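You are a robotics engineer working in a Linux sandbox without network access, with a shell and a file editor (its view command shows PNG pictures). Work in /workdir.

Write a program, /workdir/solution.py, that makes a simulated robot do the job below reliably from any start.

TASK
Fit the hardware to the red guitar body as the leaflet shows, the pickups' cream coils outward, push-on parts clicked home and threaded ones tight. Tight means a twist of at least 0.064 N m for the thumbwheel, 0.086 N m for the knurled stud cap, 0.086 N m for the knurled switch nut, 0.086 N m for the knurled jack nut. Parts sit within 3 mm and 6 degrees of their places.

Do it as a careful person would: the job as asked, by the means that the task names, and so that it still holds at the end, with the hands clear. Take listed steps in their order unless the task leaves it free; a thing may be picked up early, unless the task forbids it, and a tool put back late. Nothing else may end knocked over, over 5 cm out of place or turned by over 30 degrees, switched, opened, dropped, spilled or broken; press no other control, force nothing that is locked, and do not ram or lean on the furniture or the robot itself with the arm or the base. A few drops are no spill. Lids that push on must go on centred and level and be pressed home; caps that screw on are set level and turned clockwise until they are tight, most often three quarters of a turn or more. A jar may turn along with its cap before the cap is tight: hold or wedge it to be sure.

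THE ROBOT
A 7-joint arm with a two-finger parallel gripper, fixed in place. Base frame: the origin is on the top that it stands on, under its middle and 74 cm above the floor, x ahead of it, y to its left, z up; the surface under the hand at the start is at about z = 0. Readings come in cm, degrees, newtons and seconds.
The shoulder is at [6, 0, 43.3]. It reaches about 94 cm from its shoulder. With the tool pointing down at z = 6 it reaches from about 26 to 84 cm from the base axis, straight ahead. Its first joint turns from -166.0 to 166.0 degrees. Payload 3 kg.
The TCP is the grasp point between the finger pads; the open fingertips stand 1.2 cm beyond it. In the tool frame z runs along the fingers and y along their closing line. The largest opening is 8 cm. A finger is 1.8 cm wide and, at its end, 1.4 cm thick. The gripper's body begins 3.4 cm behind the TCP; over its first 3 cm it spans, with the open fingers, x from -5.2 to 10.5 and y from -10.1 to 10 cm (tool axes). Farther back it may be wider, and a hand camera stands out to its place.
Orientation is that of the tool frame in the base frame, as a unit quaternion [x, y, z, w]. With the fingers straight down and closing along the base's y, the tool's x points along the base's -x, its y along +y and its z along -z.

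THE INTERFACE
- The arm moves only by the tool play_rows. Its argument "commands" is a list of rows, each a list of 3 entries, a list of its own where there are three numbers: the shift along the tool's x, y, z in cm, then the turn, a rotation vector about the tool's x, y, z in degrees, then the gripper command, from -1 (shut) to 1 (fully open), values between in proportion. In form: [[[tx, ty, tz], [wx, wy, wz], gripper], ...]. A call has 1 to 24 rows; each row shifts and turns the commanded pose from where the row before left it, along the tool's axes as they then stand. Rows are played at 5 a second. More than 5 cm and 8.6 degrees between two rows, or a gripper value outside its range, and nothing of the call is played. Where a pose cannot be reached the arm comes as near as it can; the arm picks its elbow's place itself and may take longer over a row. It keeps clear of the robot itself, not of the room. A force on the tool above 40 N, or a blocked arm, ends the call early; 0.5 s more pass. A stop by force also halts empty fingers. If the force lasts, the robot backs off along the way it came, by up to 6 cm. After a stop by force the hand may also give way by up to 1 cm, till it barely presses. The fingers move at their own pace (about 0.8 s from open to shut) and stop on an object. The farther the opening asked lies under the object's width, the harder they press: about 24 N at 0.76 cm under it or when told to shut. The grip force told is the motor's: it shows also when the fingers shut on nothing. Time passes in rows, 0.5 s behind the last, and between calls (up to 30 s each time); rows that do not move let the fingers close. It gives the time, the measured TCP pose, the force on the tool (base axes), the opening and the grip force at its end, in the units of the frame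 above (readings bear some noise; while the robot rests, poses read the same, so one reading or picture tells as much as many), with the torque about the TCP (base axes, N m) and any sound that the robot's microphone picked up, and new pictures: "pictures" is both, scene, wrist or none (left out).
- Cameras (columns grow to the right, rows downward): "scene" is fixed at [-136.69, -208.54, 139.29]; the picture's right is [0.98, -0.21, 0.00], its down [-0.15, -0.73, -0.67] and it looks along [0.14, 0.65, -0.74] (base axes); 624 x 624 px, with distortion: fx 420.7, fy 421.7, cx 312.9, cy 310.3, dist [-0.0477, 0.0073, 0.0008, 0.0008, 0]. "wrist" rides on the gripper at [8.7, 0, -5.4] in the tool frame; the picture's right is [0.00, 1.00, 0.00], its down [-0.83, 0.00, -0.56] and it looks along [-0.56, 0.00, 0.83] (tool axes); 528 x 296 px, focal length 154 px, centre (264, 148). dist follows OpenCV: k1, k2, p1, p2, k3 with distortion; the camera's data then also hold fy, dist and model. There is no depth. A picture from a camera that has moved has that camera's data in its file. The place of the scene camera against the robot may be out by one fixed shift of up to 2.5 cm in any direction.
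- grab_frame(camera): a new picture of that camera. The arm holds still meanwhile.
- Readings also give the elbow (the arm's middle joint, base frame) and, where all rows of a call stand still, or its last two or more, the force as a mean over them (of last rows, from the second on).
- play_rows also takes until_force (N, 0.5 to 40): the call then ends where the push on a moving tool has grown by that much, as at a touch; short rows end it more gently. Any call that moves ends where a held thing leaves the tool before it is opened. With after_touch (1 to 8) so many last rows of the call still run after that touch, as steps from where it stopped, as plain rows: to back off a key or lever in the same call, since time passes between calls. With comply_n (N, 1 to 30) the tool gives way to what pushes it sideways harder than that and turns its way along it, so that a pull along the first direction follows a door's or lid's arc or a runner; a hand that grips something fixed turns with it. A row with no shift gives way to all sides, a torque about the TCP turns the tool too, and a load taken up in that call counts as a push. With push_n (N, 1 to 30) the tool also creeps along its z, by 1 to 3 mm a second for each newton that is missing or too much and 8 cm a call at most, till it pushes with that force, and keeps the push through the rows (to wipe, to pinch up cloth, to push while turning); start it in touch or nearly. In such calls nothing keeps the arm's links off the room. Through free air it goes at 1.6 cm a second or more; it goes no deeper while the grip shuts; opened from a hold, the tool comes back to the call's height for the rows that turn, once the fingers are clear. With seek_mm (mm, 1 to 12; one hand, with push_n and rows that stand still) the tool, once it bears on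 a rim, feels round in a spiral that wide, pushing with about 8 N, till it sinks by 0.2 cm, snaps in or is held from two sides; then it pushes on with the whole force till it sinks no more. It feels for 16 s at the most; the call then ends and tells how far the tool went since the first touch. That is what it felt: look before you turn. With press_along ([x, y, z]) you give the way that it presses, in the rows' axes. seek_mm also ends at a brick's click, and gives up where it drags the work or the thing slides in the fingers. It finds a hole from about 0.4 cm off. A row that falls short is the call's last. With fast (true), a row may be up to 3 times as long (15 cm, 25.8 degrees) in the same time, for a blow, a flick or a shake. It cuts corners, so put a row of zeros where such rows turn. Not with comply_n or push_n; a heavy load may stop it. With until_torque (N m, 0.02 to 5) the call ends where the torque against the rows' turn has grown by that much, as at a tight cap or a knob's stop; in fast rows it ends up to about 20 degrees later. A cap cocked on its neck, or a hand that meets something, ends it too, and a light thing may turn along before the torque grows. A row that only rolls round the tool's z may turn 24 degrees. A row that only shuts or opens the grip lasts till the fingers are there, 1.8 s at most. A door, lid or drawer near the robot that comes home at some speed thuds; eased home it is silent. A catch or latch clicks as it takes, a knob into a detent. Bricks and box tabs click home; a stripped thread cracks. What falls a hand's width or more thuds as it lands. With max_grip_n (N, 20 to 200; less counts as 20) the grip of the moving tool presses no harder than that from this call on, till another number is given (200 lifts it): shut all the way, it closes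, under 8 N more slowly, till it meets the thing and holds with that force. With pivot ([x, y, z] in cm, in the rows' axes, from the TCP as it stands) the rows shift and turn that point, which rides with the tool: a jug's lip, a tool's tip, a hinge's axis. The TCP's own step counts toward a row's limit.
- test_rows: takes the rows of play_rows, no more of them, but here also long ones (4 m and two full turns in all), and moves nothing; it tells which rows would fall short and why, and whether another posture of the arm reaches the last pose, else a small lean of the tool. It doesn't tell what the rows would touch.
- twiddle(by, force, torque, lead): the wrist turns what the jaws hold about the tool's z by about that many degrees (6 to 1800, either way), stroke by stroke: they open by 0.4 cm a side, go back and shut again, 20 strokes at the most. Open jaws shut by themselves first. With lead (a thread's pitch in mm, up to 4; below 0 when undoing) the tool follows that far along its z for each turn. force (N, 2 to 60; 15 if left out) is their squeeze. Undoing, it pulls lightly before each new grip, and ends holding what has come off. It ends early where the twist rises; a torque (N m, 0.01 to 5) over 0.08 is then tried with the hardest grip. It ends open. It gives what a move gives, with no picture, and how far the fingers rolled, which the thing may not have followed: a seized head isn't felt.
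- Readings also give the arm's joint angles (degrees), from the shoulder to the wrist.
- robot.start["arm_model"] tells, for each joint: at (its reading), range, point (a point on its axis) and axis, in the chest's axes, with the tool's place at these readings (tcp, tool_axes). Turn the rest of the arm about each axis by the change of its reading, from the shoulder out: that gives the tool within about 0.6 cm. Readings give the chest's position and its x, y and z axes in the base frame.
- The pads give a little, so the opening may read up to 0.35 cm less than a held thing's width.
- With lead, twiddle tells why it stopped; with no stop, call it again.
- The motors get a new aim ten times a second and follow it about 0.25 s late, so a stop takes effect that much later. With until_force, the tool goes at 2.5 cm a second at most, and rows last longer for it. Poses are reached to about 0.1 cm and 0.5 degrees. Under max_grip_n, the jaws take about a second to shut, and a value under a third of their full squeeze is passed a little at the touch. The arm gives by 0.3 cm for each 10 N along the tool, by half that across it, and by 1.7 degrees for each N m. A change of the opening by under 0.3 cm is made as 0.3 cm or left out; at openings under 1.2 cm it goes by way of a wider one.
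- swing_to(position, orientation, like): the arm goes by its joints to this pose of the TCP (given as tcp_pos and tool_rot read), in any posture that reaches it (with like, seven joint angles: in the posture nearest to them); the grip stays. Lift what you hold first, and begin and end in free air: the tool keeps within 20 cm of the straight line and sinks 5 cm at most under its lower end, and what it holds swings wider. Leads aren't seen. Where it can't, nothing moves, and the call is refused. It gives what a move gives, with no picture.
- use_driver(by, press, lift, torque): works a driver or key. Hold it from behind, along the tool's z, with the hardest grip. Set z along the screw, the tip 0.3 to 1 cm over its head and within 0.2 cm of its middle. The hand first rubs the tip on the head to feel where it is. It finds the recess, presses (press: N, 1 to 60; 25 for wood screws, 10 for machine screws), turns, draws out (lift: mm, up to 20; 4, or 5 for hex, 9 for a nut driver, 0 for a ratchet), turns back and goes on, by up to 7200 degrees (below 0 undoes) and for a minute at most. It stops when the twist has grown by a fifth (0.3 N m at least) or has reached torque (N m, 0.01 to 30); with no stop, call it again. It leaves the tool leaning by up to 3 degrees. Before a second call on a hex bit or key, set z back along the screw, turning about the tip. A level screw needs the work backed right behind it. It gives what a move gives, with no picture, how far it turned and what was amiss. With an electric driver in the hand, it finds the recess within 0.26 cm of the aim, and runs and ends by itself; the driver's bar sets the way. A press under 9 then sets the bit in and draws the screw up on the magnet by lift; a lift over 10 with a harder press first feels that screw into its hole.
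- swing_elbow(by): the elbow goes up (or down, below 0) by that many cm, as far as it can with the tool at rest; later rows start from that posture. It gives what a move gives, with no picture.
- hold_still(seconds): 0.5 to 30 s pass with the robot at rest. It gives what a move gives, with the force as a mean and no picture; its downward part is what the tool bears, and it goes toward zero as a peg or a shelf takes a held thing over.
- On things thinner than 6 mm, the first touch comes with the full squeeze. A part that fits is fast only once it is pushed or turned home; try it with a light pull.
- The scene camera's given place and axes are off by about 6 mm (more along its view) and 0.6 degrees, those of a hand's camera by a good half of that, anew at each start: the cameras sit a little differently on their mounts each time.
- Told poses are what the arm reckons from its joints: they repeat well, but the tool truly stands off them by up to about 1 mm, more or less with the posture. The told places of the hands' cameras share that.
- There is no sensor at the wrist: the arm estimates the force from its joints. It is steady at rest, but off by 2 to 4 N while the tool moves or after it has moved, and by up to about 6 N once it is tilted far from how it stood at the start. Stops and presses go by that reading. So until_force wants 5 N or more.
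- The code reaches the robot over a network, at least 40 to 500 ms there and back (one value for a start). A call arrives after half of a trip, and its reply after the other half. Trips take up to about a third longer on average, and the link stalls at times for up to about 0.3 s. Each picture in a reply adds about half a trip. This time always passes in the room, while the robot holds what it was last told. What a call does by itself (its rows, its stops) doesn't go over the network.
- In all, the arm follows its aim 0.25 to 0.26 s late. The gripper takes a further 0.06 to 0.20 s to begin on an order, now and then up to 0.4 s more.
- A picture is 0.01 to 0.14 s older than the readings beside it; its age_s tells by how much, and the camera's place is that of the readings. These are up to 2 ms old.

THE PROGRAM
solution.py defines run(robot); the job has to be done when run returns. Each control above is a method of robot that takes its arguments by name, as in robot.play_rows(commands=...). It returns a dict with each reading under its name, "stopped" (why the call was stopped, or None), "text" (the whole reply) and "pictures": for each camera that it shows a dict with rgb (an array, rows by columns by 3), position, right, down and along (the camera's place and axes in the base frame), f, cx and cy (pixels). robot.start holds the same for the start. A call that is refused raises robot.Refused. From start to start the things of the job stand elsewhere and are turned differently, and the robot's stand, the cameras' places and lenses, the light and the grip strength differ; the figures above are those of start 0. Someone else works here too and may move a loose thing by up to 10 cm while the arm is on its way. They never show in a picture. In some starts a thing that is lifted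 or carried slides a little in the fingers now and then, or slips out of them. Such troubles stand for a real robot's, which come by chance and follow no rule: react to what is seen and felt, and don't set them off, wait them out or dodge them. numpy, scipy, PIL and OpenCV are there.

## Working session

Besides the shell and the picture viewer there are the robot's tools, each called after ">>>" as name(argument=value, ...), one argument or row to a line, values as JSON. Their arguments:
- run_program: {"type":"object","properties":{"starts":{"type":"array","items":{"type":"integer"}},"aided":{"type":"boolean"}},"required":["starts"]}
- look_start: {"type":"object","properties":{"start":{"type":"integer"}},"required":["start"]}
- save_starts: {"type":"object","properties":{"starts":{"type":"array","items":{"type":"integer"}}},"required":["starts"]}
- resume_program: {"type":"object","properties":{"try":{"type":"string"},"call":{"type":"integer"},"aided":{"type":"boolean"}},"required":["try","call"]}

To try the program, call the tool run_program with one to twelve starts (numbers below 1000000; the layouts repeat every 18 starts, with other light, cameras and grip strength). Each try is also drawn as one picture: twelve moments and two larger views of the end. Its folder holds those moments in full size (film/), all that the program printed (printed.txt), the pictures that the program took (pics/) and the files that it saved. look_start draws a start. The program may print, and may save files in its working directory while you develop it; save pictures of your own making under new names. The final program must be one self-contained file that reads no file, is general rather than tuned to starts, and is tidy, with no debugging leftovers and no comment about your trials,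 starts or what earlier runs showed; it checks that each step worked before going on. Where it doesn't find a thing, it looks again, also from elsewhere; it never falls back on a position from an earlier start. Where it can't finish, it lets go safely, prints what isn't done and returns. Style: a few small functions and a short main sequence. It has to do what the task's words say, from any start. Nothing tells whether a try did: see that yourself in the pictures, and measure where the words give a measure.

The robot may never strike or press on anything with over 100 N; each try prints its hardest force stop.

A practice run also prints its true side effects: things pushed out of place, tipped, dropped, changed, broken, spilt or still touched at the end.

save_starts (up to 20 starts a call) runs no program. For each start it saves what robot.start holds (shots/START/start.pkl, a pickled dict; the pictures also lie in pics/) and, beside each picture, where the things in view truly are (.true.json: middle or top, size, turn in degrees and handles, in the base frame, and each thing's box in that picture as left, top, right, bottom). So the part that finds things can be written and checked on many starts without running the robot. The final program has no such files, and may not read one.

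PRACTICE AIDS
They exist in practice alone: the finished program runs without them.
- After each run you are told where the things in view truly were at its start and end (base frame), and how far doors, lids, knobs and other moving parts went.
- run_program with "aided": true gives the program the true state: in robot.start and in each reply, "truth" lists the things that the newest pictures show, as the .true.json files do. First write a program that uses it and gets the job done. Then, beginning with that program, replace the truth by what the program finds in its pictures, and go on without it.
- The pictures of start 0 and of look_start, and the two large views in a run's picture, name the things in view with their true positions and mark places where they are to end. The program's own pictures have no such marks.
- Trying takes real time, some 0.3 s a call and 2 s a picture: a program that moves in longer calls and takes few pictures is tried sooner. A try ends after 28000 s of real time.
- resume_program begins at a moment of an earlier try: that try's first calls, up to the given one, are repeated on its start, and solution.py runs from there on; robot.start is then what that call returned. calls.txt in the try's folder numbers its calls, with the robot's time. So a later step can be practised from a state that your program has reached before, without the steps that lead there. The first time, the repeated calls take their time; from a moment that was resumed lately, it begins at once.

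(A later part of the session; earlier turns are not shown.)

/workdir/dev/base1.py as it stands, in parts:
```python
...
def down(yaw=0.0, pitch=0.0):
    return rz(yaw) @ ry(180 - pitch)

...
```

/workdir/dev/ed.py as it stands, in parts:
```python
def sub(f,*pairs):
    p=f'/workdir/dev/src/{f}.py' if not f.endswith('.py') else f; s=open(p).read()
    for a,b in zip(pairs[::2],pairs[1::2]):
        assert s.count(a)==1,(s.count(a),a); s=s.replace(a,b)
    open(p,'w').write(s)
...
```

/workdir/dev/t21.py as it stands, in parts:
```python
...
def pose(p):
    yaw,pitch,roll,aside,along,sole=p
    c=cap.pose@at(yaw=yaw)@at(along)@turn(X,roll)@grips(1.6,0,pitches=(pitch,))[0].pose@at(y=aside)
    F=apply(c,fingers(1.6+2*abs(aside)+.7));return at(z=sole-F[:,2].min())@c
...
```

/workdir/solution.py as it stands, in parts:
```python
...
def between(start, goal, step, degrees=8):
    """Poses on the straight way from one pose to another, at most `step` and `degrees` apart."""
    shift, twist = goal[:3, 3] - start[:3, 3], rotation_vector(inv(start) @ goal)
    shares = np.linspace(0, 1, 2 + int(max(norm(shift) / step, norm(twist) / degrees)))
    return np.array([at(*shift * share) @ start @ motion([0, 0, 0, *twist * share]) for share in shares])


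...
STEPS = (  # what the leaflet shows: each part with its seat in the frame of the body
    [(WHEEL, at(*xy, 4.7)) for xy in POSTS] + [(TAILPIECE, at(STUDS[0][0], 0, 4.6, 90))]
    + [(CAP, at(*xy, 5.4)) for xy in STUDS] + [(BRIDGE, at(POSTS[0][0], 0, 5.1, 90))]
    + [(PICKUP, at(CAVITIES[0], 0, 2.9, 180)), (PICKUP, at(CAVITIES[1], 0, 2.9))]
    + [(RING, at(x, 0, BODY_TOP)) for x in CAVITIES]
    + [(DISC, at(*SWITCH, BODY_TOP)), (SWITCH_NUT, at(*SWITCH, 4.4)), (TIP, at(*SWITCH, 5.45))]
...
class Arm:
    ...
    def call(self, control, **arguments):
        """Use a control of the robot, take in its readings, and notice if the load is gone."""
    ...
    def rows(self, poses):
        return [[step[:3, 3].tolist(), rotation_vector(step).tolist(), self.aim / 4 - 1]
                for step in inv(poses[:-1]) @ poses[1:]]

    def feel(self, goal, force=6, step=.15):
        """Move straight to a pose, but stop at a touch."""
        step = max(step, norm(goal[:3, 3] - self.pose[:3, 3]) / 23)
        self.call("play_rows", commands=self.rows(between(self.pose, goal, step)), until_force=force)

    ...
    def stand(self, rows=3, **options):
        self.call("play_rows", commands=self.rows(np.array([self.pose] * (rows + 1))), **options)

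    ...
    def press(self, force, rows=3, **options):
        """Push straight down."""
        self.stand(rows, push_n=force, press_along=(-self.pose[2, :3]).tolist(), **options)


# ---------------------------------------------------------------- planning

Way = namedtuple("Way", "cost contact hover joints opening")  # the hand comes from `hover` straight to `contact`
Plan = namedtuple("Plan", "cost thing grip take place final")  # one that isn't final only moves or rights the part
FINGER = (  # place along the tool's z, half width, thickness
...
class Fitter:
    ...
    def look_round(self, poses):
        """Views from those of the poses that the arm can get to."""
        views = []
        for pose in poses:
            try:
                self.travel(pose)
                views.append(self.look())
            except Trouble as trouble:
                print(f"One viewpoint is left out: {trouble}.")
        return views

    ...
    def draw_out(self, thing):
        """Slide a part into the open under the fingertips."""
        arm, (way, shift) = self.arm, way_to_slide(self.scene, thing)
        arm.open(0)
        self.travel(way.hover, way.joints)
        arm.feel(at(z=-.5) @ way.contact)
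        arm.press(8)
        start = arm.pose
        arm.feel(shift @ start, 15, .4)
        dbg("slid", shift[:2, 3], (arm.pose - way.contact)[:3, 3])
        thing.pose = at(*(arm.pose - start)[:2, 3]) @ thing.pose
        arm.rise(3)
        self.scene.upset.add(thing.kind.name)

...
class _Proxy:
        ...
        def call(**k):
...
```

```bash
cd /workdir/dev; cat > e.py <<'EOF'
from ed import *
sub('p5_arm','''        self.stand(rows, push_n=force, press_along=(-self.pose[2, :3]).tolist(), **options)
''','''        self.stand(rows, push_n=force, press_along=(-self.pose[2, :3]).tolist(), **options)

    def wipe(self, goal, force):
        """Move across to a pose while pushing down."""
        self.call("play_rows", commands=self.rows(between(self.pose, goal, .5))[:24], push_n=force,
                  press_along=(-self.pose[2, :3]).tolist())
''')
sub('p7_job','''        arm.press(8)
        start = arm.pose
        arm.feel(shift @ start, 15, .4)
''','''        start = arm.pose
        arm.wipe(shift @ start, 6)
''','''        except Trouble as trouble:
            print(f"At the {STEPS''','''        except (Trouble, ValueError) as trouble:
            print(f"At the {STEPS''')
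EOF
python e.py; python build.py final; awk 'length>120' ../solution.py; grep -n "dbg\|off(\|attitude\|report(" ../solution.py; cat src/p6_planner.py
```

```text
1788 lines
795:    def attitudes(self, kind):
869:                for upright in dict.fromkeys(kinds) for kind in self.attitudes(upright)
881:        fits = [(kind, fit(views, kind, pose)) for kind in (self.attitudes(thing.kind) if all_round else [thing.kind])


# ---------------------------------------------------------------- planning

Way = namedtuple("Way", "cost contact hover joints opening")  # the hand comes from `hover` straight to `contact`
Plan = namedtuple("Plan", "cost thing grip take place final")  # one that isn't final only moves or rights the part
FINGER = (  # place along the tool's z, half width, thickness
    (1.2, .9, 1.35), (.6, .9, 1.35), (0, .95, 1.35), (-.5, 1, 1.75), (-1.5, 1.1, 2.35), (-2.4, 1.1, 2.75))
PALM = np.vstack([points.reshape(-1, 3) for points in (  # the hand's body, the camera and the wrist
    lattice((-1.8, 0, 1.8), np.linspace(-10.1, 10.1, 21), (-3.4,)),
    lattice((-2.1, 2.1), np.linspace(-10.1, 10.1, 17), np.linspace(-4.3, -9, 5)),
    lattice((-5.3, -3.7), (-2, 0, 2), (-4.4, -6, -8, -10)),
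    lattice((3.3, 4.6, 5.9, 7.2, 8.5, 9.7), (-2, 0, 2), (-4.7,)),
    lattice((10.9,), (-2, 0, 2), (-6.5, -8.2, -10)),
    spins(30)[:, None, :3, :3] @ np.array([(4.5, 0, z) for z in (-11, -15, -20, -25)])[..., None])])
HOVER = 7.3  # a part whose foot is this high clears everything on the body


def fingers(opening):
    """Points on the fingers, in the tool frame."""
    return np.array([(half * x, side * (opening / 2 + thick * y), z) for z, half, thick in FINGER for side in (-1, 1)
                     for x in (-1, -.5, 0, .5, 1) for y in (0, .33, .67, 1)])


def gap(scene, poses, points, but=None, steep=1.0):
    """The least distance from anything in the room that these points of the tool have at these poses."""
    cloud = np.vstack([apply(pose, points) for pose in poses])
    far = cloud[from_axis(cloud) > 55, :2]
    walls = -beside(scene.table, far).max() if scene.table and len(far) else 4
    return min(distance(scene.obstacles(but), cloud, steep).min(), cloud[:, 2].min() * steep, walls)


def way_to(scene, contact, width, but=None, rise=3.0, sweep=0, slanted=False, plays=(1.1, .7, .4)):
    """The way for the hand to come to a pose with its fingers around `width`, and to roll on by `sweep` there."""
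    if contact[2, 2] > -.6 or gap(scene, [contact], PALM, but, 3) < .15:
        return None
    joints, strain = postures(contact)
    strain[joints[:, 6] + sweep > JOINT_RANGES[6, 1] - 3] = np.inf
    if strain.min(initial=np.inf) == np.inf:
        return None
    for lift in ((0, 0, rise), contact[:3, 2] * rise / contact[2, 2])[:1 + slanted]:
        hover = at(*lift) @ contact
        poses = [*between(contact, hover, 1), *contact @ turn(Z, np.arange(0, sweep + 1, 10))]
        room = gap(scene, poses, PALM, but, 3)
        if room < .15 or nearest_posture(hover, joints[strain.argmin()]) is None:
            continue
        for play in plays:
            slack = gap(scene, poses, fingers(width + play), but, 6)
            if slack > (.1 if play < 1 else .17) and width + play <= 8:
                failed = sum(np.abs((contact - pose) * (4, 4, 4, 1)).max() < 1 for pose in scene.dead_ends)
                cost = strain.min() + .25 / min(slack, .6) + .7 / min(room, 2) + 1.5 * (play == .4) + 4 * failed
                return Way(cost, contact, hover, joints[strain.argmin()], width + play)
    return None


def best(ways):
    return min(filter(None, ways), key=lambda way: way.cost, default=None)


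def way_to_take(scene, thing, grip, period):
    """The way to close the fingers on a part with this grip, at any of the turns that leave the part the same."""
    ways = []
    for contact in thing.pose @ spins(period) @ grip.pose @ at(y=grip.aside):
        way = way_to(scene, contact, grip.width + 2 * abs(grip.aside), thing, slanted=thing.pose[2, 3] != PEG_TOP)
        if way and (not grip.aside or gap(scene, [contact], fingers(grip.width + abs(grip.aside)), thing, 6) > .05):
            ways.append(way)
    return best(ways)


def way_to_place(scene, kind, seat, grip):
    """The way to bring a part to its seat, or as near over it as the hand can come."""
    part = next(iter(scene.named(kind)), None)
    for tilt, drop in product(kind.tilts, np.arange(0, kind.drop + .01, .1)):
        foot = at(z=kind.rest + drop) @ scene.body.pose @ seat @ turn(X, tilt)
        way = best(way_to(scene, foot @ spin @ kind.upend @ grip.pose, grip.width, part, HOVER - foot[2, 3])
                   for spin in spins(ROUND if kind is TIP else kind.period))
        if way:
            return way._replace(cost=way.cost + 4 * drop + abs(tilt) / 2)
    return None


def way_to_turn(scene, kind, seat):
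    """The way to a threaded part on its seat, and how far the hand can roll there in one stroke."""
    contacts = scene.body.pose @ seat @ at(z=kind.twist_at) @ spins(ROUND) @ pointing_down()
    for sweep in (270, 180, 120, 60):
        if way := best(way_to(scene, contact, 2 * kind.radius, sweep=sweep, plays=(.85,)) for contact in contacts):
            return way, sweep
    raise Trouble(f"the hand has no room to turn the {kind.name}")


def way_to_press(scene, kind, seat):
    """The way to set the fingertips on a part on its seat."""
    ways = [(grip.cost, way_to(scene, scene.body.pose @ seat @ spin @ grip.pose, grip.width, plays=(0,)))
            for grip in kind.presses for spin in spins(180 if grip.width else 30)]
    if way := best(way._replace(cost=way.cost + cost) for cost, way in ways if way):
        return way
    raise Trouble(f"the hand has no room to press the {kind.name}")


def way_to_put_down(scene, thing, grip, next_grip):
    """The way to a free place on the table near a thing, where `next_grip` can take it up again."""
    xy = lattice(np.arange(-20., 80, 3), np.arange(-70., 70, 3)).reshape(-1, 2)
    room = np.min([beside(other, xy) - other.kind.height / 3 for other in scene.obstacles(thing)]
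                  + [-beside(scene.table, xy) - 5], axis=0)
    detour = norm(xy - thing.pose[:2, 3], axis=1) + np.abs(from_axis(xy) - 42)
    merit = 8 * np.minimum(room - thing.kind.radius, 6) - detour
    lowest = apply(grip.pose, fingers(grip.width))[:, 2].min()
    for place in xy[np.argsort(-merit)[:12]]:
        ways = []
        for pose in at(*place) @ spins(30):
            down = way_to(scene, at(z=max(0, .05 - lowest)) @ pose @ grip.pose, grip.width, thing)
            up = way_to(scene, at(z=.6) @ pose @ next_grip.pose, next_grip.width, thing)
            ways += [down._replace(cost=down.cost + up.cost)] if down and up else []
        if ways:
            return best(ways)
    return None


def way_to_slide(scene, thing):
    """The way to set the shut fingertips on a part, and the shift that draws it best into the open."""
    others, outline, hand = scene.obstacles(thing), corners(thing) + (0, 0, .1), np.vstack([PALM, fingers(0)])

    def room(shift):
        return distance(others, apply(shift, outline), 40)

    spots = [at(x) for x in (0, -4, 4) if abs(x) < thing.kind.radius - 2] or [at()]
    tips = [thing.pose @ spot @ spin @ grip.pose
            for spot, spin, grip in product(spots, spins(30), grips(0, thing.kind.height, pitches=LEANS))]
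    ways = sorted(filter(None, (way_to(scene, tip, 0, thing, plays=(0,)) for tip in tips)), key=lambda way: way.cost)
    shifts = [at(*(flat(thing.pose) @ spin)[:2, 0] * length) for spin in spins(15) for length in (3, 6, 9)]
    for shift in sorted(shifts, key=lambda shift: -room(shift).mean()):
        line = between(at(), shift, 1)
        if room(shift).mean() > room(at()).mean() and min(room(each).min() for each in line) > room(at()).min() - .1:
            for way in ways:
                if gap(scene, line @ way.contact, hand, thing, 3) > .3 and way_to(scene, shift @ way.contact, 0, thing):
                    return way, shift
    raise Trouble(f"the {thing.kind.name} is out of reach")


def plan_step(scene, things, seat):
    """Choose one of the parts, and a grip on it that serves both where it lies and at its seat."""
    if things[0].pose[2, 3] > PEG_TOP:  # one that lies on the body might be in the way of the other
        things = things[:1]
    if fallen := [thing for thing in things if thing.kind.righted]:
        return plan_righting(scene, fallen[0])
    kind, plan, placing = things[0].kind, Plan(np.inf, *[None] * 5), []
    for grip in sorted(kind.grips, key=lambda grip: grip.cost):
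        place = grip.cost + 4.5 < plan.cost and way_to_place(scene, kind, seat, grip)
        for thing in things if place else ():
            placing.append((grip.cost + place.cost, grip))
            take = way_to_take(scene, thing, grip, kind.period)
            if take and grip.cost + take.cost + place.cost < plan.cost:
                plan = Plan(grip.cost + take.cost + place.cost, thing, grip, take, place, True)
    if not placing:
        raise Trouble(f"the hand has no room at the seat of the {kind.name}")
    return plan if plan.final else plan_detour(scene, things, min(placing, key=lambda entry: entry[0])[1])


def plan_righting(scene, thing):
    """Plan to give a part that has fallen over a quarter turn. A bar is stood aslant on its far end, and slides out."""
    kind = thing.kind
    for grip in kind.grips:
        end = np.sign(round(grip.pose[1, 3]))
        tilt = turn(X, 55 * end) @ turn(Y, -90 if end else -80)
        points = apply(tilt, kind.points)
        tilt = at(*-points.mean(0)[:2], .2 - points[:, 2].min()) @ tilt
        take = way_to_take(scene, thing, grip, kind.period)
        if place := take and way_to_put_down(scene, thing, grip._replace(pose=tilt @ grip.pose), kind.righted.grips[0]):
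            if end:
                drawn_off = place.contact @ inv(grip.pose) @ at(y=7.5 * end) @ grip.pose
                place = place._replace(hover=drawn_off, opening=grip.width + .5)
            return Plan(take.cost, thing, grip, take, place, False)
    return plan_detour(scene, [thing], kind.grips[0])


def plan_detour(scene, things, next_grip):
    """Plan to move one of the parts to a place where `next_grip` can take it."""
    plan = Plan(np.inf, *[None] * 5)
    for grip, thing in product(rough_grips(things[0].kind), things):
        take = grip.cost + 3 < plan.cost and way_to_take(scene, thing, grip, 360)
        if take and grip.cost + take.cost < plan.cost:
            plan = Plan(grip.cost + take.cost, thing, grip, take, None, False)
    place = plan.take and way_to_put_down(scene, plan.thing, plan.grip, next_grip)
    if not place:
        raise Cramped(f"the {things[0].kind.name} is out of reach")
    return plan._replace(place=place)


def place_for_body(scene, cramped):
    """The body's pose after a small turn and shift, if the hand needs that over the controls or at cramped parts."""
    stand, rim = Thing(STAND, at()), raised(BODY.blocks[0].rim()[::2], 0)
    others = [stand, *scene.boards, *scene.loose]
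    if scene.leaflet:
        others.append(Thing(LEAFLET_FOOT, scene.leaflet.pose @ at(y=7)))
    hands = [apply(CONTROLS @ at(x, 0, 1.7) @ spin @ pointing_down(), PALM) for x in (-6, 6) for spin in spins(180)]

    def room(body):
        return max(distance([stand], apply(body, hand), 9).min() for hand in hands)

    def moved(move):
        return scene.body.pose @ at(*move[:2], 0, move[2])

    def merit(move):
        pose = moved(move)
        free = min(distance(others, apply(each, rim), 9).min() for each in between(scene.body.pose, pose, 9)[1:])
        reach = from_axis(apply(pose, raised(np.array(SHAFTS), 0))).min()
        apart = sum(min(beside(Thing(BODY, pose), thing.pose[:2, 3]), 15) for thing in cramped)
        return min(room(pose), 1) * 3 + min(free - 1, 0) * 20 + min(reach, 16) + 2 * apart - norm(move / (1, 1, 8)) / 4

    if room(scene.body.pose) > .15 and not cramped:
        return scene.body.pose
    moves = lattice(np.arange(-3, 3.1, 1), np.arange(-3.5, 3.6, .5), np.arange(-26, 27, 2)).reshape(-1, 3)
    moves = [move for move in moves if norm(move[:2]) < 3.8 and room(moved(move)) > .3]
    return moved(max(moves, key=merit, default=(0, 0, 0)))


def vantage(scene, way):
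    """Pose and posture a little back from a way's contact, from where the camera sees that place past the fingers."""
    for pose in (way.contact @ at(z=-6.5), at(z=3) @ way.hover):
        joints = nearest_posture(pose, way.joints)
        if joints is not None and gap(scene, [pose], np.vstack([PALM, fingers(way.opening)])) > .8:
            return pose, joints
    return way.hover, way.joints


def side_views(scene, thing):
    """Poses from which the camera sees a thing from several sides, each as close as there is room for."""
    place, points = thing.pose[:3, 3], np.vstack([PALM, fingers(8)])
    outward = unit(np.r_[place[:2] - SHOULDER[:2], 0])
    for side in heading(outward) + np.arange(0, 360, 72):
        poses = (at(*place + outward * out, side) @ pointing_down(pitch) @ at(z=-back)
                 for back, out in ((7, 0), (10, 5), (13, 0), (16, 10), (16, -10)) for pitch in (0, -25))
        clear = (pose for pose in poses if gap(scene, [pose], points) > 1.5 and (postures(pose)[1] < 5).any())
        yield from islice(clear, 1)


def viewpoint(azimuth, radius, height, pitch):
    """The tool's pose that puts the camera at this place around the robot's column."""
    return at(*SHOULDER[:2], 0, azimuth) @ at(radius, 0, height) @ pointing_down(pitch) @ at(*-CAMERA)


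def close_viewpoints(scene, shift):
    """Poses for closer views of the boards and of the far parts of the table, as far as there is room for them."""
    spots = [(azimuth, 58) for azimuth in range(90 - shift, -110 - shift, -25)
             if beside(scene.table, viewpoint(azimuth, 58, 0, 0)[:2, 3]) < -10]
    spots += [(heading(board.pose[:2, 3] - SHOULDER[:2]) + shift / 3, min(from_axis(board.pose[:3, 3]), 64))
              for board in scene.boards]
    for azimuth, radius in sorted(spots, reverse=True):
        poses = (viewpoint(azimuth, radius - back, height, -22) for back, height in ((0, 25), (7, 25), (5, 31)))
        yield from islice((pose for pose in poses if len(postures(pose)[0]) and gap(scene, [pose], PALM) > 3), 1)


def exits(scene, pose, joints, height, points):
    """Short ways from a pose up to this height and away from what stands near, as (length, poses, last posture)."""
    outward = unit(np.r_[pose[:2, 3] - SHOULDER[:2], 0])
    up = at(z=max(height - apply(pose, points)[:, 2].min(), 0))
    allowed = min(gap(scene, [pose], points, steep=3) - .1, .5)
    to_easy_reach = np.clip(34 - from_axis(pose[:3, 3]), (0, -5, -10, -25), (0, 5, 10, 25))
    for pull in np.unique([*to_easy_reach, 10]):
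        out = at(*outward * pull)
        for corner in (up @ pose, out @ pose):
            way = [pose, corner, up @ out @ pose]
            line = [*between(*way[:2], 1), *between(*way[1:], 1)]
            if gap(scene, way[-1:], points) > 1.2 and gap(scene, line, points, steep=3) > allowed:
                stops = [joints if norm(stop - pose) < .4 else nearest_posture(stop, joints) for stop in way[1:]]
                if all(stop is not None for stop in stops):
                    yield abs(pull), way, stops[-1]
                    break


def swings(scene, start, goal, points):
    """Postures by which the arm swings from one posture to another clear of everything, if need be in a high arc."""
    for lift in (0, 10, 20):
        via = (start + goal) / 2 - (0, lift, 0, lift, 0, 0, 0)
        count = 2 + int(np.abs(via - start).max() / 4)
        _, wrists, tools = links(np.vstack([np.linspace(start, via, count), np.linspace(via, goal, count)]))
        if gap(scene, tools, points) > 1.2 and from_axis(wrists[:, :3, 3]).min() > 12.3:
            return [via, goal] if lift else [goal]
    return []


def route(scene, start, joints, goal, goal_joints, points):
    """Poses to pass before swinging, the posture that the swings end in, and poses to pass after them."""
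    for height in (8.5, 11, 15, 22, 30):
        pairs = product(exits(scene, start, joints, height, points), exits(scene, goal, goal_joints, height, points))
        for (_, leave, first), (_, arrive, last) in sorted(pairs, key=lambda pair: pair[0][0] + pair[1][0]):
            if swings(scene, first, last, points):
                return leave[1:], last, arrive[1::-1]
    raise Trouble("the arm has no clear way")
```

>>> run_program(
  starts=[91,92,93,94,95,96,97,98,105,106],
)

```text
start 91: the program ran to its end; ended at 2507 s after 1202 calls; force stops 0; side effects: none; picture: runs/052_start91/film.png
truly, at the start (base frame, cm): guitar body middle [30.1, 12.7, 3.2], turned -91.0 degrees; pickup middle [17.7, -16.1, 1.2], turned 57.0 degrees; pickup middle [18.8, -27.7, 1.2], turned -92.0 degrees; control plate middle [49.2, 48.5, 1.8], turned -76.0 degrees; jack plate middle [44.4, 42.7, 1.8], turned -76.0 degrees; pickup ring middle [47.7, -20.9, 2.1], turned -21.0 degrees; pickup ring middle [53.2, -23.1, 2.1], turned -21.0 degrees; knurled switch nut middle [43.7, -15.1, 2.0], turned -111.0 degrees; leaflet middle [61.2, 12.7, 13.3], turned -91.0 degrees; parts board middle [48.0, -21.1, 1.1], turned -111.0 degrees
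truly, at the end (base frame, cm): guitar body middle [30.1, 12.6, 3.2], turned -91.0 degrees; pickup middle [30.0, 4.0, 4.1], turned -91.0 degrees; pickup middle [30.1, 14.1, 4.1], turned 89.0 degrees; tailpiece middle [30.3, 23.2, 5.3], turned 179.0 degrees; saddle bridge middle [30.2, 18.6, 5.8], turned 179.0 degrees; control plate middle [19.5, 21.5, 4.3], turned -83.0 degrees; jack plate middle [37.0, 29.3, 4.3], turned -91.0 degrees; pickup ring middle [30.0, 4.0, 4.6], turned 89.0 degrees; pickup ring middle [30.2, 14.2, 4.6], turned 89.0 degrees; knurled stud cap middle [34.4, 23.1, 6.0], turned 170.0 degrees; thumbwheel middle [26.5, 18.6, 4.9], turned 12.0 degrees; knurled stud cap middle [26.2, 23.2, 6.0], turned 42.0 degrees; volume knob middle [20.2, 15.6, 5.3], turned 162.0 degrees; tone knob middle [19.7, 19.6, 5.3], turned 138.0 degrees; volume knob middle [19.2, 23.5, 5.3], turned -13.0 degrees; tone knob middle [18.7, 27.5, 5.3], turned -45.0 degrees
At the black knob: the black knob does not go onto its seat.
All the hardware is fitted.

start 92: the program ran to its end; ended at 2447 s after 1060 calls; force stops 1, the hardest at 40 N; side effects: none; picture: runs/052_start92/film.png
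truly, at the start (base frame, cm): guitar body middle [30.7, 10.5, 3.2], turned -90.0 degrees; pickup middle [36.0, -40.4, 1.2], turned 64.0 degrees; pickup middle [53.9, -18.3, 1.2], turned 176.0 degrees; tailpiece middle [36.8, 60.8, 0.7], turned 21.0 degrees; control plate middle [39.2, 45.0, 1.8], turned -90.0 degrees; switch disc middle [33.2, 48.5, 1.8], turned -90.0 degrees; jack plate middle [33.2, 40.5, 1.8], turned -90.0 degrees; pickup ring middle [37.6, -23.5, 2.1], turned 0.0 degrees; pickup ring middle [43.5, -23.5, 2.1], turned 0.0 degrees; knurled stud cap middle [47.8, 44.9, 0.6], turned 101.0 degrees; volume knob middle [5.3, -18.5, 0.7], turned -89.0 degrees; tone knob middle [26.4, -16.8, 0.7], turned -176.0 degrees; volume knob middle [19.1, -42.9, 0.7], turned -102.0 degrees; tone knob middle [10.8, -22.6, 0.7], turned 62.0 degrees; knurled switch nut middle [31.8, -19.5, 2.0], turned -90.0 degrees; switch tip middle [24.9, -31.9, 0.5], turned -39.0 degrees
truly, at the end (base frame, cm): guitar body middle [30.5, 10.4, 3.2], turned -90.0 degrees; pickup middle [30.4, 12.0, 4.1], turned 91.0 degrees; pickup middle [30.5, 1.8, 4.1], turned -90.0 degrees; tailpiece middle [30.5, 20.9, 5.3], turned 180.0 degrees; saddle bridge middle [30.4, 16.3, 5.8], turned 0.0 degrees; control plate middle [19.6, 19.1, 4.3], turned 98.0 degrees; switch disc middle [40.7, -4.6, 4.3], turned 136.0 degrees; jack plate middle [37.0, 27.2, 4.3], turned -90.0 degrees; pickup ring middle [30.6, 1.7, 4.6], turned 90.0 degrees; pickup ring middle [30.5, 11.9, 4.6], turned 91.0 degrees; knurled stud cap middle [26.3, 20.9, 6.0], turned -43.0 degrees; knurled stud cap middle [34.5, 21.0, 6.0], turned 114.0 degrees; volume knob middle [20.5, 13.1, 5.3], turned -28.0 degrees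; tone knob middle [18.8, 25.0, 5.3], turned -174.0 degrees; volume knob middle [19.3, 21.0, 5.3], turned 152.0 degrees; tone knob middle [19.9, 17.1, 5.3], turned -120.0 degrees
All the hardware is fitted.

start 93: the program ran to its end; ended at 2161 s after 1100 calls; force stops 0; side effects: none; picture: runs/052_start93/film.png
truly, at the start (base frame, cm): guitar body middle [29.8, -0.1, 3.2], turned -93.0 degrees; pickup middle [-1.7, -28.6, 1.2], turned 41.0 degrees; pickup middle [23.5, -36.2, 1.2], turned 91.0 degrees; saddle bridge middle [25.6, 26.8, 0.7], turned -6.0 degrees; control plate middle [50.5, 37.0, 1.8], turned -91.0 degrees; switch disc middle [44.6, 40.7, 1.8], turned -91.0 degrees; jack plate middle [44.4, 32.7, 1.8], turned -91.0 degrees; pickup ring middle [37.6, -33.5, 2.1], turned 0.0 degrees; pickup ring middle [43.5, -33.5, 2.1], turned 0.0 degrees; thumbwheel middle [39.1, 42.3, 1.9], turned -91.0 degrees; knurled stud cap middle [16.6, 25.6, 0.6], turned 72.0 degrees; thumbwheel middle [39.0, 37.3, 1.9], turned -91.0 degrees; knurled stud cap middle [19.5, 37.3, 0.6], turned -61.0 degrees; volume knob middle [23.1, -29.6, 0.7], turned -30.0 degrees; knurled switch nut middle [31.8, -29.5, 2.0], turned -90.0 degrees; parts board middle [45.0, 37.2, 1.1], turned -91.0 degrees
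truly, at the end (base frame, cm): guitar body middle [27.9, 3.3, 3.2], turned -114.0 degrees; pickup middle [24.4, -4.5, 4.1], turned -113.0 degrees; pickup middle [28.5, 4.8, 4.1], turned 66.0 degrees; tailpiece middle [32.2, 13.0, 5.3], turned 156.0 degrees; saddle bridge middle [30.3, 8.8, 5.8], turned -24.0 degrees; control plate middle [21.5, 15.7, 4.3], turned 74.0 degrees; jack plate middle [40.7, 16.0, 4.3], turned 157.0 degrees; pickup ring middle [24.4, -4.6, 4.6], turned 67.0 degrees; pickup ring middle [28.5, 4.7, 4.6], turned 66.0 degrees; knurled stud cap middle [28.4, 14.6, 6.0], turned -44.0 degrees; thumbwheel middle [26.9, 10.2, 4.9], turned -40.0 degrees; knurled stud cap middle [35.9, 11.3, 6.0], turned -54.0 degrees; volume knob middle [19.9, 9.9, 5.3], turned 66.0 degrees; tone knob middle [23.2, 21.4, 5.3], turned -34.0 degrees; volume knob middle [22.1, 17.6, 5.3], turned -89.0 degrees; tone knob middle [21.0, 13.7, 5.3], turned 32.0 degrees
All the hardware is fitted.

start 94: the program ran to its end; ended at 2289 s after 1084 calls; force stops 0; side effects: none; picture: runs/052_start94/film.png
truly, at the start (base frame, cm): guitar body middle [30.1, 7.3, 3.2], turned -85.0 degrees; pickup middle [6.6, -36.0, 1.2], turned -71.0 degrees; pickup middle [31.8, -47.6, 1.2], turned -179.0 degrees; control plate middle [47.2, 40.3, 1.8], turned -103.0 degrees; switch disc middle [42.1, 45.1, 1.8], turned -103.0 degrees; jack plate middle [40.3, 37.3, 1.8], turned -103.0 degrees; pickup ring middle [38.0, -32.1, 2.1], turned 19.0 degrees; pickup ring middle [43.6, -30.1, 2.1], turned 19.0 degrees; thumbwheel middle [37.1, 47.8, 1.9], turned -103.0 degrees; thumbwheel middle [36.0, 43.0, 1.9], turned -103.0 degrees; knurled jack nut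 middle [34.8, 38.1, 2.0], turned -103.0 degrees; leaflet middle [60.6, 4.3, 13.3], turned -92.0 degrees; parts board middle [41.8, 41.6, 1.1], turned -103.0 degrees
truly, at the end (base frame, cm): guitar body middle [30.0, 8.4, 3.2], turned -99.0 degrees; pickup middle [28.7, -0.1, 4.1], turned -99.0 degrees; pickup middle [30.2, 10.0, 4.1], turned 81.0 degrees; tailpiece middle [31.7, 18.8, 5.3], turned -9.0 degrees; saddle bridge middle [31.0, 14.3, 5.8], turned 172.0 degrees; control plate middle [20.8, 18.7, 4.3], turned 89.0 degrees; jack plate middle [39.2, 23.9, 4.3], turned -100.0 degrees; pickup ring middle [28.7, -0.1, 4.6], turned 81.0 degrees; pickup ring middle [30.3, 9.9, 4.6], turned 81.0 degrees; knurled stud cap middle [35.8, 18.2, 6.0], turned 84.0 degrees; thumbwheel middle [27.3, 14.9, 4.9], turned -38.0 degrees; knurled stud cap middle [27.7, 19.5, 6.0], turned -18.0 degrees; volume knob middle [20.8, 20.8, 5.3], turned -49.0 degrees; tone knob middle [20.7, 16.8, 5.3], turned 31.0 degrees; volume knob middle [20.7, 12.8, 5.3], turned 87.0 degrees; tone knob middle [20.9, 24.8, 5.3], turned 63.0 degrees
All the hardware is fitted.

start 95: the program ran to its end; ended at 2204 s after 1086 calls; force stops 1, the hardest at 40 N; side effects: none; picture: runs/052_start95/film.png
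truly, at the start (base frame, cm): guitar body middle [30.1, 2.3, 3.2], turned -87.0 degrees; pickup middle [57.6, -35.3, 1.2], turned 57.0 degrees; pickup middle [22.7, -35.4, 1.2], turned 136.0 degrees; tailpiece middle [25.7, 32.9, 0.7], turned -91.0 degrees; control plate middle [45.7, 40.0, 1.8], turned -91.0 degrees; switch disc middle [39.7, 43.6, 1.8], turned -91.0 degrees; jack plate middle [39.6, 35.6, 1.8], turned -91.0 degrees; pickup ring middle [37.8, -33.3, 2.1], turned 1.0 degrees; pickup ring middle [43.7, -33.2, 2.1], turned 1.0 degrees; thumbwheel middle [34.2, 45.1, 1.9], turned -91.0 degrees; thumbwheel middle [34.2, 40.1, 1.9], turned -91.0 degrees; knurled jack nut middle [34.1, 35.1, 2.0], turned -91.0 degrees; parts board middle [40.2, 40.1, 1.1], turned -91.0 degrees; leaflet middle [59.7, -5.8, 13.3], turned -90.0 degrees
truly, at the end (base frame, cm): guitar body middle [29.0, 4.4, 3.2], turned -112.0 degrees; pickup middle [25.8, -3.6, 4.1], turned -113.0 degrees; pickup middle [29.6, 5.9, 4.1], turned 68.0 degrees; tailpiece middle [32.9, 14.1, 5.3], turned -22.0 degrees; saddle bridge middle [31.2, 9.9, 5.8], turned 158.0 degrees; control plate middle [22.3, 16.6, 4.3], turned -104.0 degrees; jack plate middle [41.4, 17.4, 4.3], turned -114.0 degrees; pickup ring middle [25.7, -3.6, 4.6], turned 67.0 degrees; pickup ring middle [29.6, 5.8, 4.6], turned 68.0 degrees; knurled stud cap middle [29.2, 15.7, 6.0], turned 173.0 degrees; knurled stud cap middle [36.8, 12.6, 6.0], turned -117.0 degrees; volume knob middle [20.8, 10.8, 5.3], turned 11.0 degrees; tone knob middle [23.8, 22.4, 5.3], turned -103.0 degrees; volume knob middle [22.8, 18.5, 5.3], turned -128.0 degrees; tone knob middle [21.8, 14.6, 5.3], turned 48.0 degrees; knurled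 jack nut middle [41.5, 17.4, 4.7], turned -145.0 degrees
All the hardware is fitted.

start 96: the program ran to its end; ended at 2881 s after 1408 calls; force stops 0; side effects: none; picture: runs/052_start96/film.png
truly, at the start (base frame, cm): guitar body middle [32.3, -8.4, 3.2], turned -91.0 degrees; pickup middle [20.8, -36.4, 1.2], turned -92.0 degrees; pickup middle [22.3, -48.1, 1.2], turned -111.0 degrees; tailpiece middle [24.6, 27.6, 0.7], turned -11.0 degrees; control plate middle [52.1, 25.6, 1.8], turned -90.0 degrees; switch disc middle [46.1, 29.1, 1.8], turned -90.0 degrees; jack plate middle [46.1, 21.1, 1.8], turned -90.0 degrees; pickup ring middle [43.4, -45.2, 2.1], turned 5.0 degrees; pickup ring middle [49.2, -44.7, 2.1], turned 5.0 degrees; thumbwheel middle [40.6, 30.6, 1.9], turned -90.0 degrees; thumbwheel middle [40.6, 25.6, 1.9], turned -90.0 degrees; knurled jack nut middle [40.6, 20.6, 2.0], turned -90.0 degrees; parts board middle [46.6, 25.6, 1.1], turned -90.0 degrees
truly, at the end (base frame, cm): guitar body middle [30.2, -11.1, 3.2], turned -114.0 degrees; pickup middle [26.7, -18.9, 4.1], turned -114.0 degrees; pickup middle [30.8, -9.6, 4.1], turned 66.0 degrees; tailpiece middle [34.5, -1.4, 5.3], turned -24.0 degrees; saddle bridge middle [32.7, -5.6, 5.8], turned -24.0 degrees; control plate middle [24.0, 1.4, 4.3], turned -106.0 degrees; jack plate middle [43.1, 1.6, 4.3], turned 156.0 degrees; pickup ring middle [26.7, -18.9, 4.6], turned 65.0 degrees; pickup ring middle [30.9, -9.6, 4.6], turned -113.0 degrees; knurled stud cap middle [38.3, -3.1, 6.0], turned 9.0 degrees; thumbwheel middle [29.3, -4.1, 4.9], turned 96.0 degrees; knurled stud cap middle [30.8, 0.3, 6.0], turned 32.0 degrees; volume knob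 middle [22.3, -4.4, 5.3], turned -10.0 degrees; tone knob middle [25.6, 7.1, 5.3], turned 87.0 degrees; volume knob middle [24.5, 3.3, 5.3], turned -110.0 degrees; tone knob middle [23.4, -0.5, 5.3], turned -111.0 degrees
At the switch tip: the switch tip slipped out of the fingers.
At the cream knob: the cream knob slipped out of the fingers.
All the hardware is fitted.

start 97: the program ran to its end; ended at 3048 s after 1539 calls; force stops 1, the hardest at 40 N; side effects: none; picture: runs/052_start97/film.png
truly, at the start (base frame, cm): guitar body middle [37.7, -7.5, 3.2], turned -135.0 degrees; pickup middle [7.2, -46.9, 1.2], turned -155.0 degrees; pickup middle [-1.0, -24.0, 1.2], turned -127.0 degrees; tailpiece middle [49.9, 26.0, 0.7], turned 128.0 degrees; saddle bridge middle [63.5, 27.4, 0.7], turned -22.0 degrees; control plate middle [76.1, 1.4, 1.8], turned -157.0 degrees; switch disc middle [77.0, 8.3, 1.8], turned -157.0 degrees; jack plate middle [69.6, 5.2, 1.8], turned -157.0 degrees; pickup ring middle [24.5, -45.2, 2.1], turned -40.0 degrees; pickup ring middle [29.0, -49.0, 2.1], turned -40.0 degrees; knurled stud cap middle [66.0, 19.8, 0.6], turned 123.0 degrees; knurled stud cap middle [40.3, 28.3, 0.6], turned 109.0 degrees; leaflet middle [57.2, -29.0, 13.3], turned -138.0 degrees
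truly, at the end (base frame, cm): guitar body middle [37.7, -8.0, 3.2], turned -135.0 degrees; pickup middle [38.8, -6.8, 4.1], turned 45.0 degrees; pickup middle [31.6, -14.1, 4.1], turned -135.0 degrees; tailpiece middle [45.2, -0.6, 5.3], turned -45.0 degrees; saddle bridge middle [41.9, -3.8, 5.8], turned 135.0 degrees; control plate middle [36.3, 5.8, 4.3], turned -127.0 degrees; jack plate middle [54.2, -0.8, 4.3], turned -135.0 degrees; pickup ring middle [31.6, -14.1, 4.6], turned 46.0 degrees; pickup ring middle [38.8, -6.9, 4.6], turned 45.0 degrees; knurled stud cap middle [48.1, -3.4, 6.0], turned 92.0 degrees; knurled stud cap middle [42.3, 2.4, 6.0], turned 75.0 degrees; volume knob middle [4.3, -16.5, 0.7], turned -172.0 degrees; tone knob middle [-9.8, -22.4, 0.7], turned -145.0 degrees; volume knob middle [6.3, -30.9, 0.7], turned -84.0 degrees; tone knob middle [1.7, -40.7, 0.7], turned -176.0 degrees; leaflet middle [57.2, -29.0, 13.3], turned -138.0 degrees
At the bridge: the bridge slipped out of the fingers.
At the control plate: the control plate slipped out of the fingers.
At the control plate: the control plate is not in sight.
At the control plate: the control plate is not in sight.
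At the control plate: the control plate is not in sight.
At the control plate: the control plate does not sit right.
At the control plate: the fingers closed on 0.0 cm instead of 3.4 cm.
Not fitted: control plate, cream knob, black knob, cream knob, black knob.

start 98: the program ran to its end; ended at 2095 s after 1076 calls; force stops 1, the hardest at 40 N; side effects: none; picture: runs/052_start98/film.png
truly, at the start (base frame, cm): guitar body middle [30.2, -15.2, 3.2], turned -137.0 degrees; pickup middle [5.8, -33.2, 1.2], turned -45.0 degrees; pickup middle [-5.0, -47.8, 1.2], turned -153.0 degrees; tailpiece middle [45.5, 15.0, 0.7], turned 83.0 degrees; saddle bridge middle [62.1, 24.1, 0.7], turned -73.0 degrees; control plate middle [62.9, 1.4, 1.8], turned -135.0 degrees; switch disc middle [61.2, 8.1, 1.8], turned -135.0 degrees; jack plate middle [55.5, 2.5, 1.8], turned -135.0 degrees; pickup ring middle [15.0, -49.5, 2.1], turned -47.0 degrees; knurled stud cap middle [44.1, 22.6, 0.6], turned -19.0 degrees; thumbwheel middle [54.8, 9.5, 1.9], turned -135.0 degrees; knurled jack nut middle [51.3, 6.0, 2.0], turned -135.0 degrees; leaflet middle [53.2, -34.3, 13.3], turned -136.0 degrees; parts board middle [11.2, -45.5, 1.1], turned -137.0 degrees
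truly, at the end (base frame, cm): guitar body middle [30.1, -15.0, 3.2], turned -137.0 degrees; pickup middle [23.8, -20.8, 4.1], turned -136.0 degrees; pickup middle [31.3, -13.9, 4.1], turned 43.0 degrees; tailpiece middle [37.9, -7.8, 5.3], turned -47.0 degrees; saddle bridge middle [34.5, -11.0, 5.8], turned 133.0 degrees; control plate middle [29.2, -1.1, 4.3], turned 51.0 degrees; jack plate middle [46.9, -8.5, 4.3], turned -138.0 degrees; pickup ring middle [23.8, -20.9, 4.6], turned 44.0 degrees; pickup ring middle [31.3, -14.0, 4.6], turned 42.0 degrees; knurled stud cap middle [35.1, -4.8, 6.0], turned -174.0 degrees; thumbwheel middle [32.0, -8.2, 4.9], turned 103.0 degrees; knurled stud cap middle [40.7, -10.8, 6.0], turned 147.0 degrees; volume knob middle [25.4, -5.8, 5.3], turned -39.0 degrees; tone knob middle [27.9, -2.7, 5.3], turned 14.0 degrees; volume knob middle [30.5, 0.4, 5.3], turned -61.0 degrees; tone knob middle [33.0, 3.5, 5.3], turned 71.0 degrees
All the hardware is fitted.

start 105: the program ran to its end; ended at 2355 s after 1222 calls; force stops 1, the hardest at 40 N; side effects: none; picture: runs/052_start105/film.png
truly, at the start (base frame, cm): guitar body middle [32.7, 9.7, 3.2], turned -87.0 degrees; pickup middle [17.1, -18.1, 1.2], turned -63.0 degrees; pickup middle [22.4, -27.6, 1.2], turned -79.0 degrees; tailpiece middle [22.8, 40.2, 0.7], turned 120.0 degrees; saddle bridge middle [7.8, 39.4, 0.7], turned -89.0 degrees; control plate middle [43.5, 45.5, 1.8], turned -90.0 degrees; switch disc middle [37.5, 49.0, 1.8], turned -90.0 degrees; jack plate middle [37.5, 41.0, 1.8], turned -90.0 degrees; pickup ring middle [38.6, -27.3, 2.1], turned -11.0 degrees; pickup ring middle [44.4, -28.5, 2.1], turned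 -11.0 degrees; thumbwheel middle [32.0, 50.5, 1.9], turned -90.0 degrees; thumbwheel middle [32.0, 45.5, 1.9], turned -90.0 degrees; volume knob middle [1.3, -32.4, 0.7], turned -121.0 degrees; tone knob middle [24.6, -38.5, 0.7], turned 11.0 degrees; volume knob middle [15.2, -36.7, 0.7], turned 73.0 degrees; tone knob middle [6.8, -24.5, 0.7], turned 173.0 degrees
truly, at the end (base frame, cm): guitar body middle [32.6, 10.0, 3.2], turned -94.0 degrees; pickup middle [32.0, 1.4, 4.1], turned -94.0 degrees; pickup middle [32.8, 11.6, 4.1], turned 86.0 degrees; tailpiece middle [33.3, 20.5, 5.3], turned 175.0 degrees; saddle bridge middle [33.1, 16.0, 5.8], turned -4.0 degrees; control plate middle [22.4, 19.6, 4.3], turned -86.0 degrees; switch disc middle [41.5, -5.7, 4.3], turned 146.0 degrees; jack plate middle [40.4, 26.2, 4.3], turned -94.0 degrees; pickup ring middle [32.0, 1.4, 4.6], turned 86.0 degrees; pickup ring middle [32.7, 11.6, 4.6], turned 86.0 degrees; knurled stud cap middle [37.5, 20.2, 6.0], turned -141.0 degrees; thumbwheel middle [29.4, 16.2, 4.9], turned -19.0 degrees; knurled stud cap middle [29.3, 20.8, 6.0], turned -87.0 degrees; volume knob middle [22.9, 13.5, 5.3], turned 177.0 degrees; tone knob middle [22.1, 25.5, 5.3], turned -100.0 degrees; volume knob middle [22.3, 21.5, 5.3], turned -22.0 degrees
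At the switch tip: the switch tip does not go onto its seat.
All the hardware is fitted.

start 106: the program ran to its end; ended at 2961 s after 1418 calls; force stops 1, the hardest at 40 N; side effects: none; picture: runs/052_start106/film.png
truly, at the start (base frame, cm): guitar body middle [31.0, -9.0, 3.2], turned -90.0 degrees; pickup middle [15.7, -37.4, 1.2], turned -97.0 degrees; pickup middle [24.7, -61.8, 1.2], turned -9.0 degrees; control plate middle [44.5, 24.2, 1.8], turned -94.0 degrees; jack plate middle [38.2, 20.2, 1.8], turned -94.0 degrees; pickup ring middle [41.9, -42.5, 2.1], turned 13.0 degrees; pickup ring middle [47.6, -41.2, 2.1], turned 13.0 degrees; volume knob middle [27.8, -43.5, 0.7], turned -9.0 degrees; knurled switch nut middle [35.3, -39.9, 2.0], turned -77.0 degrees; parts board middle [42.3, -42.4, 1.1], turned -77.0 degrees
truly, at the end (base frame, cm): guitar body middle [29.8, -9.5, 3.2], turned -116.0 degrees; pickup middle [26.1, -17.3, 4.1], turned -116.0 degrees; pickup middle [30.6, -8.1, 4.1], turned 64.0 degrees; tailpiece middle [34.5, 0.0, 5.3], turned -27.0 degrees; saddle bridge middle [32.4, -4.1, 5.8], turned -26.0 degrees; control plate middle [23.9, 3.1, 4.3], turned -108.0 degrees; jack plate middle [43.1, 2.7, 4.3], turned 154.0 degrees; pickup ring middle [26.1, -17.3, 4.6], turned 63.0 degrees; pickup ring middle [30.5, -8.1, 4.6], turned 64.0 degrees; knurled stud cap middle [30.8, 1.8, 6.0], turned -29.0 degrees; knurled stud cap middle [38.1, -1.8, 6.0], turned -167.0 degrees; volume knob middle [22.1, -2.6, 5.3], turned 53.0 degrees; tone knob middle [23.3, 1.2, 5.3], turned 20.0 degrees; volume knob middle [24.6, 5.0, 5.3], turned -139.0 degrees; tone knob middle [25.8, 8.8, 5.3], turned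 -75.0 degrees; knurled jack nut middle [43.1, 2.7, 4.7], turned 135.0 degrees
At the stud cap: the stud cap does not get tight.
At the stud cap: the stud cap does not go onto its seat.
At the pickup: the pickup slipped out of the fingers.
All the hardware is fitted.
```

```bash
cd /workdir/runs; ls 052_start97 052_start97/film; ls 052_start97/pics | wc -l; grep -n "left the tool\|thud\|stopped" 052_start97/calls.txt | head -30; wc 052_start97/calls.txt; head -c 1500 052_start97/calls.txt
```

```text
052_start97:
calls.txt
film
film.png
pics
printed.txt
solution.py

052_start97/film:
00_0s.png
01_45s.png
02_156s.png
03_264s.png
04_418s.png
05_655s.png
06_1005s.png
07_1254s.png
08_1543s.png
09_1917s.png
10_2623s.png
11_3048s.png
530
 1537  6148 35426 052_start97/calls.txt
1 1.1 s hold_still
2 3.1 s swing_to
3 5.5 s swing_to
4 7.8 s swing_to
5 9.0 s hold_still
6 9.2 s grab_frame
7 11.3 s swing_to
8 12.5 s hold_still
9 12.7 s grab_frame
10 14.9 s swing_to
11 16.1 s hold_still
12 16.3 s grab_frame
13 18.6 s swing_to
14 19.8 s hold_still
15 20.0 s grab_frame
16 22.4 s swing_to
17 23.6 s hold_still
18 23.8 s grab_frame
19 26.0 s swing_to
20 27.2 s hold_still
21 27.4 s grab_frame
22 29.6 s swing_to
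23 30.8 s hold_still
24 31.0 s grab_frame
25 33.3 s swing_to
26 34.5 s hold_still
27 34.7 s grab_frame
28 37.5 s swing_to
29 38.7 s hold_still
30 38.9 s grab_frame
31 41.7 s swing_to
32 42.9 s hold_still
33 43.1 s grab_frame
34 45.3 s swing_to
35 46.6 s hold_still
36 46.8 s grab_frame
37 49.6 s swing_to
38 50.8 s hold_still
39 51.0 s grab_frame
40 59.2 s play_rows
41 61.7 s swing_to
42 63.0 s play_rows
43 64.2 s hold_still
44 64.5 s grab_frame
45 66.3 s swing_to
46 67.6 s hold_still
47 67.8 s grab_frame
48 70.0 s play_rows
49 71.3 s hold_still
50 71.5 s grab_frame
51 74.2 s play_rows
52 76.2 s swing_to
53 78.1 s swing_to
54 80.1 s play_rows
55 81.3 s hold_still
56 81.5 s grab_frame
57 83.6 s swing_to
58 84.8 s hold_still
59 85.0 s grab_frame
60 117.2 s play_rows
61 119.8 s swing_to
62 122.2 s swing_to
63 123.5 s hold_still
64 123.8 s grab_frame
65 126.8 s swing_to
66 128.0 s hold_still
67 128.2 s grab_frame
68 131.1 s swing_to
69 132.3 s hold_still
70 132.5 s grab_frame
71 135.3 s swing_to
72 136.5 s hold_still
73 136.8 s grab_frame
74 139.5 s play_rows
7
```

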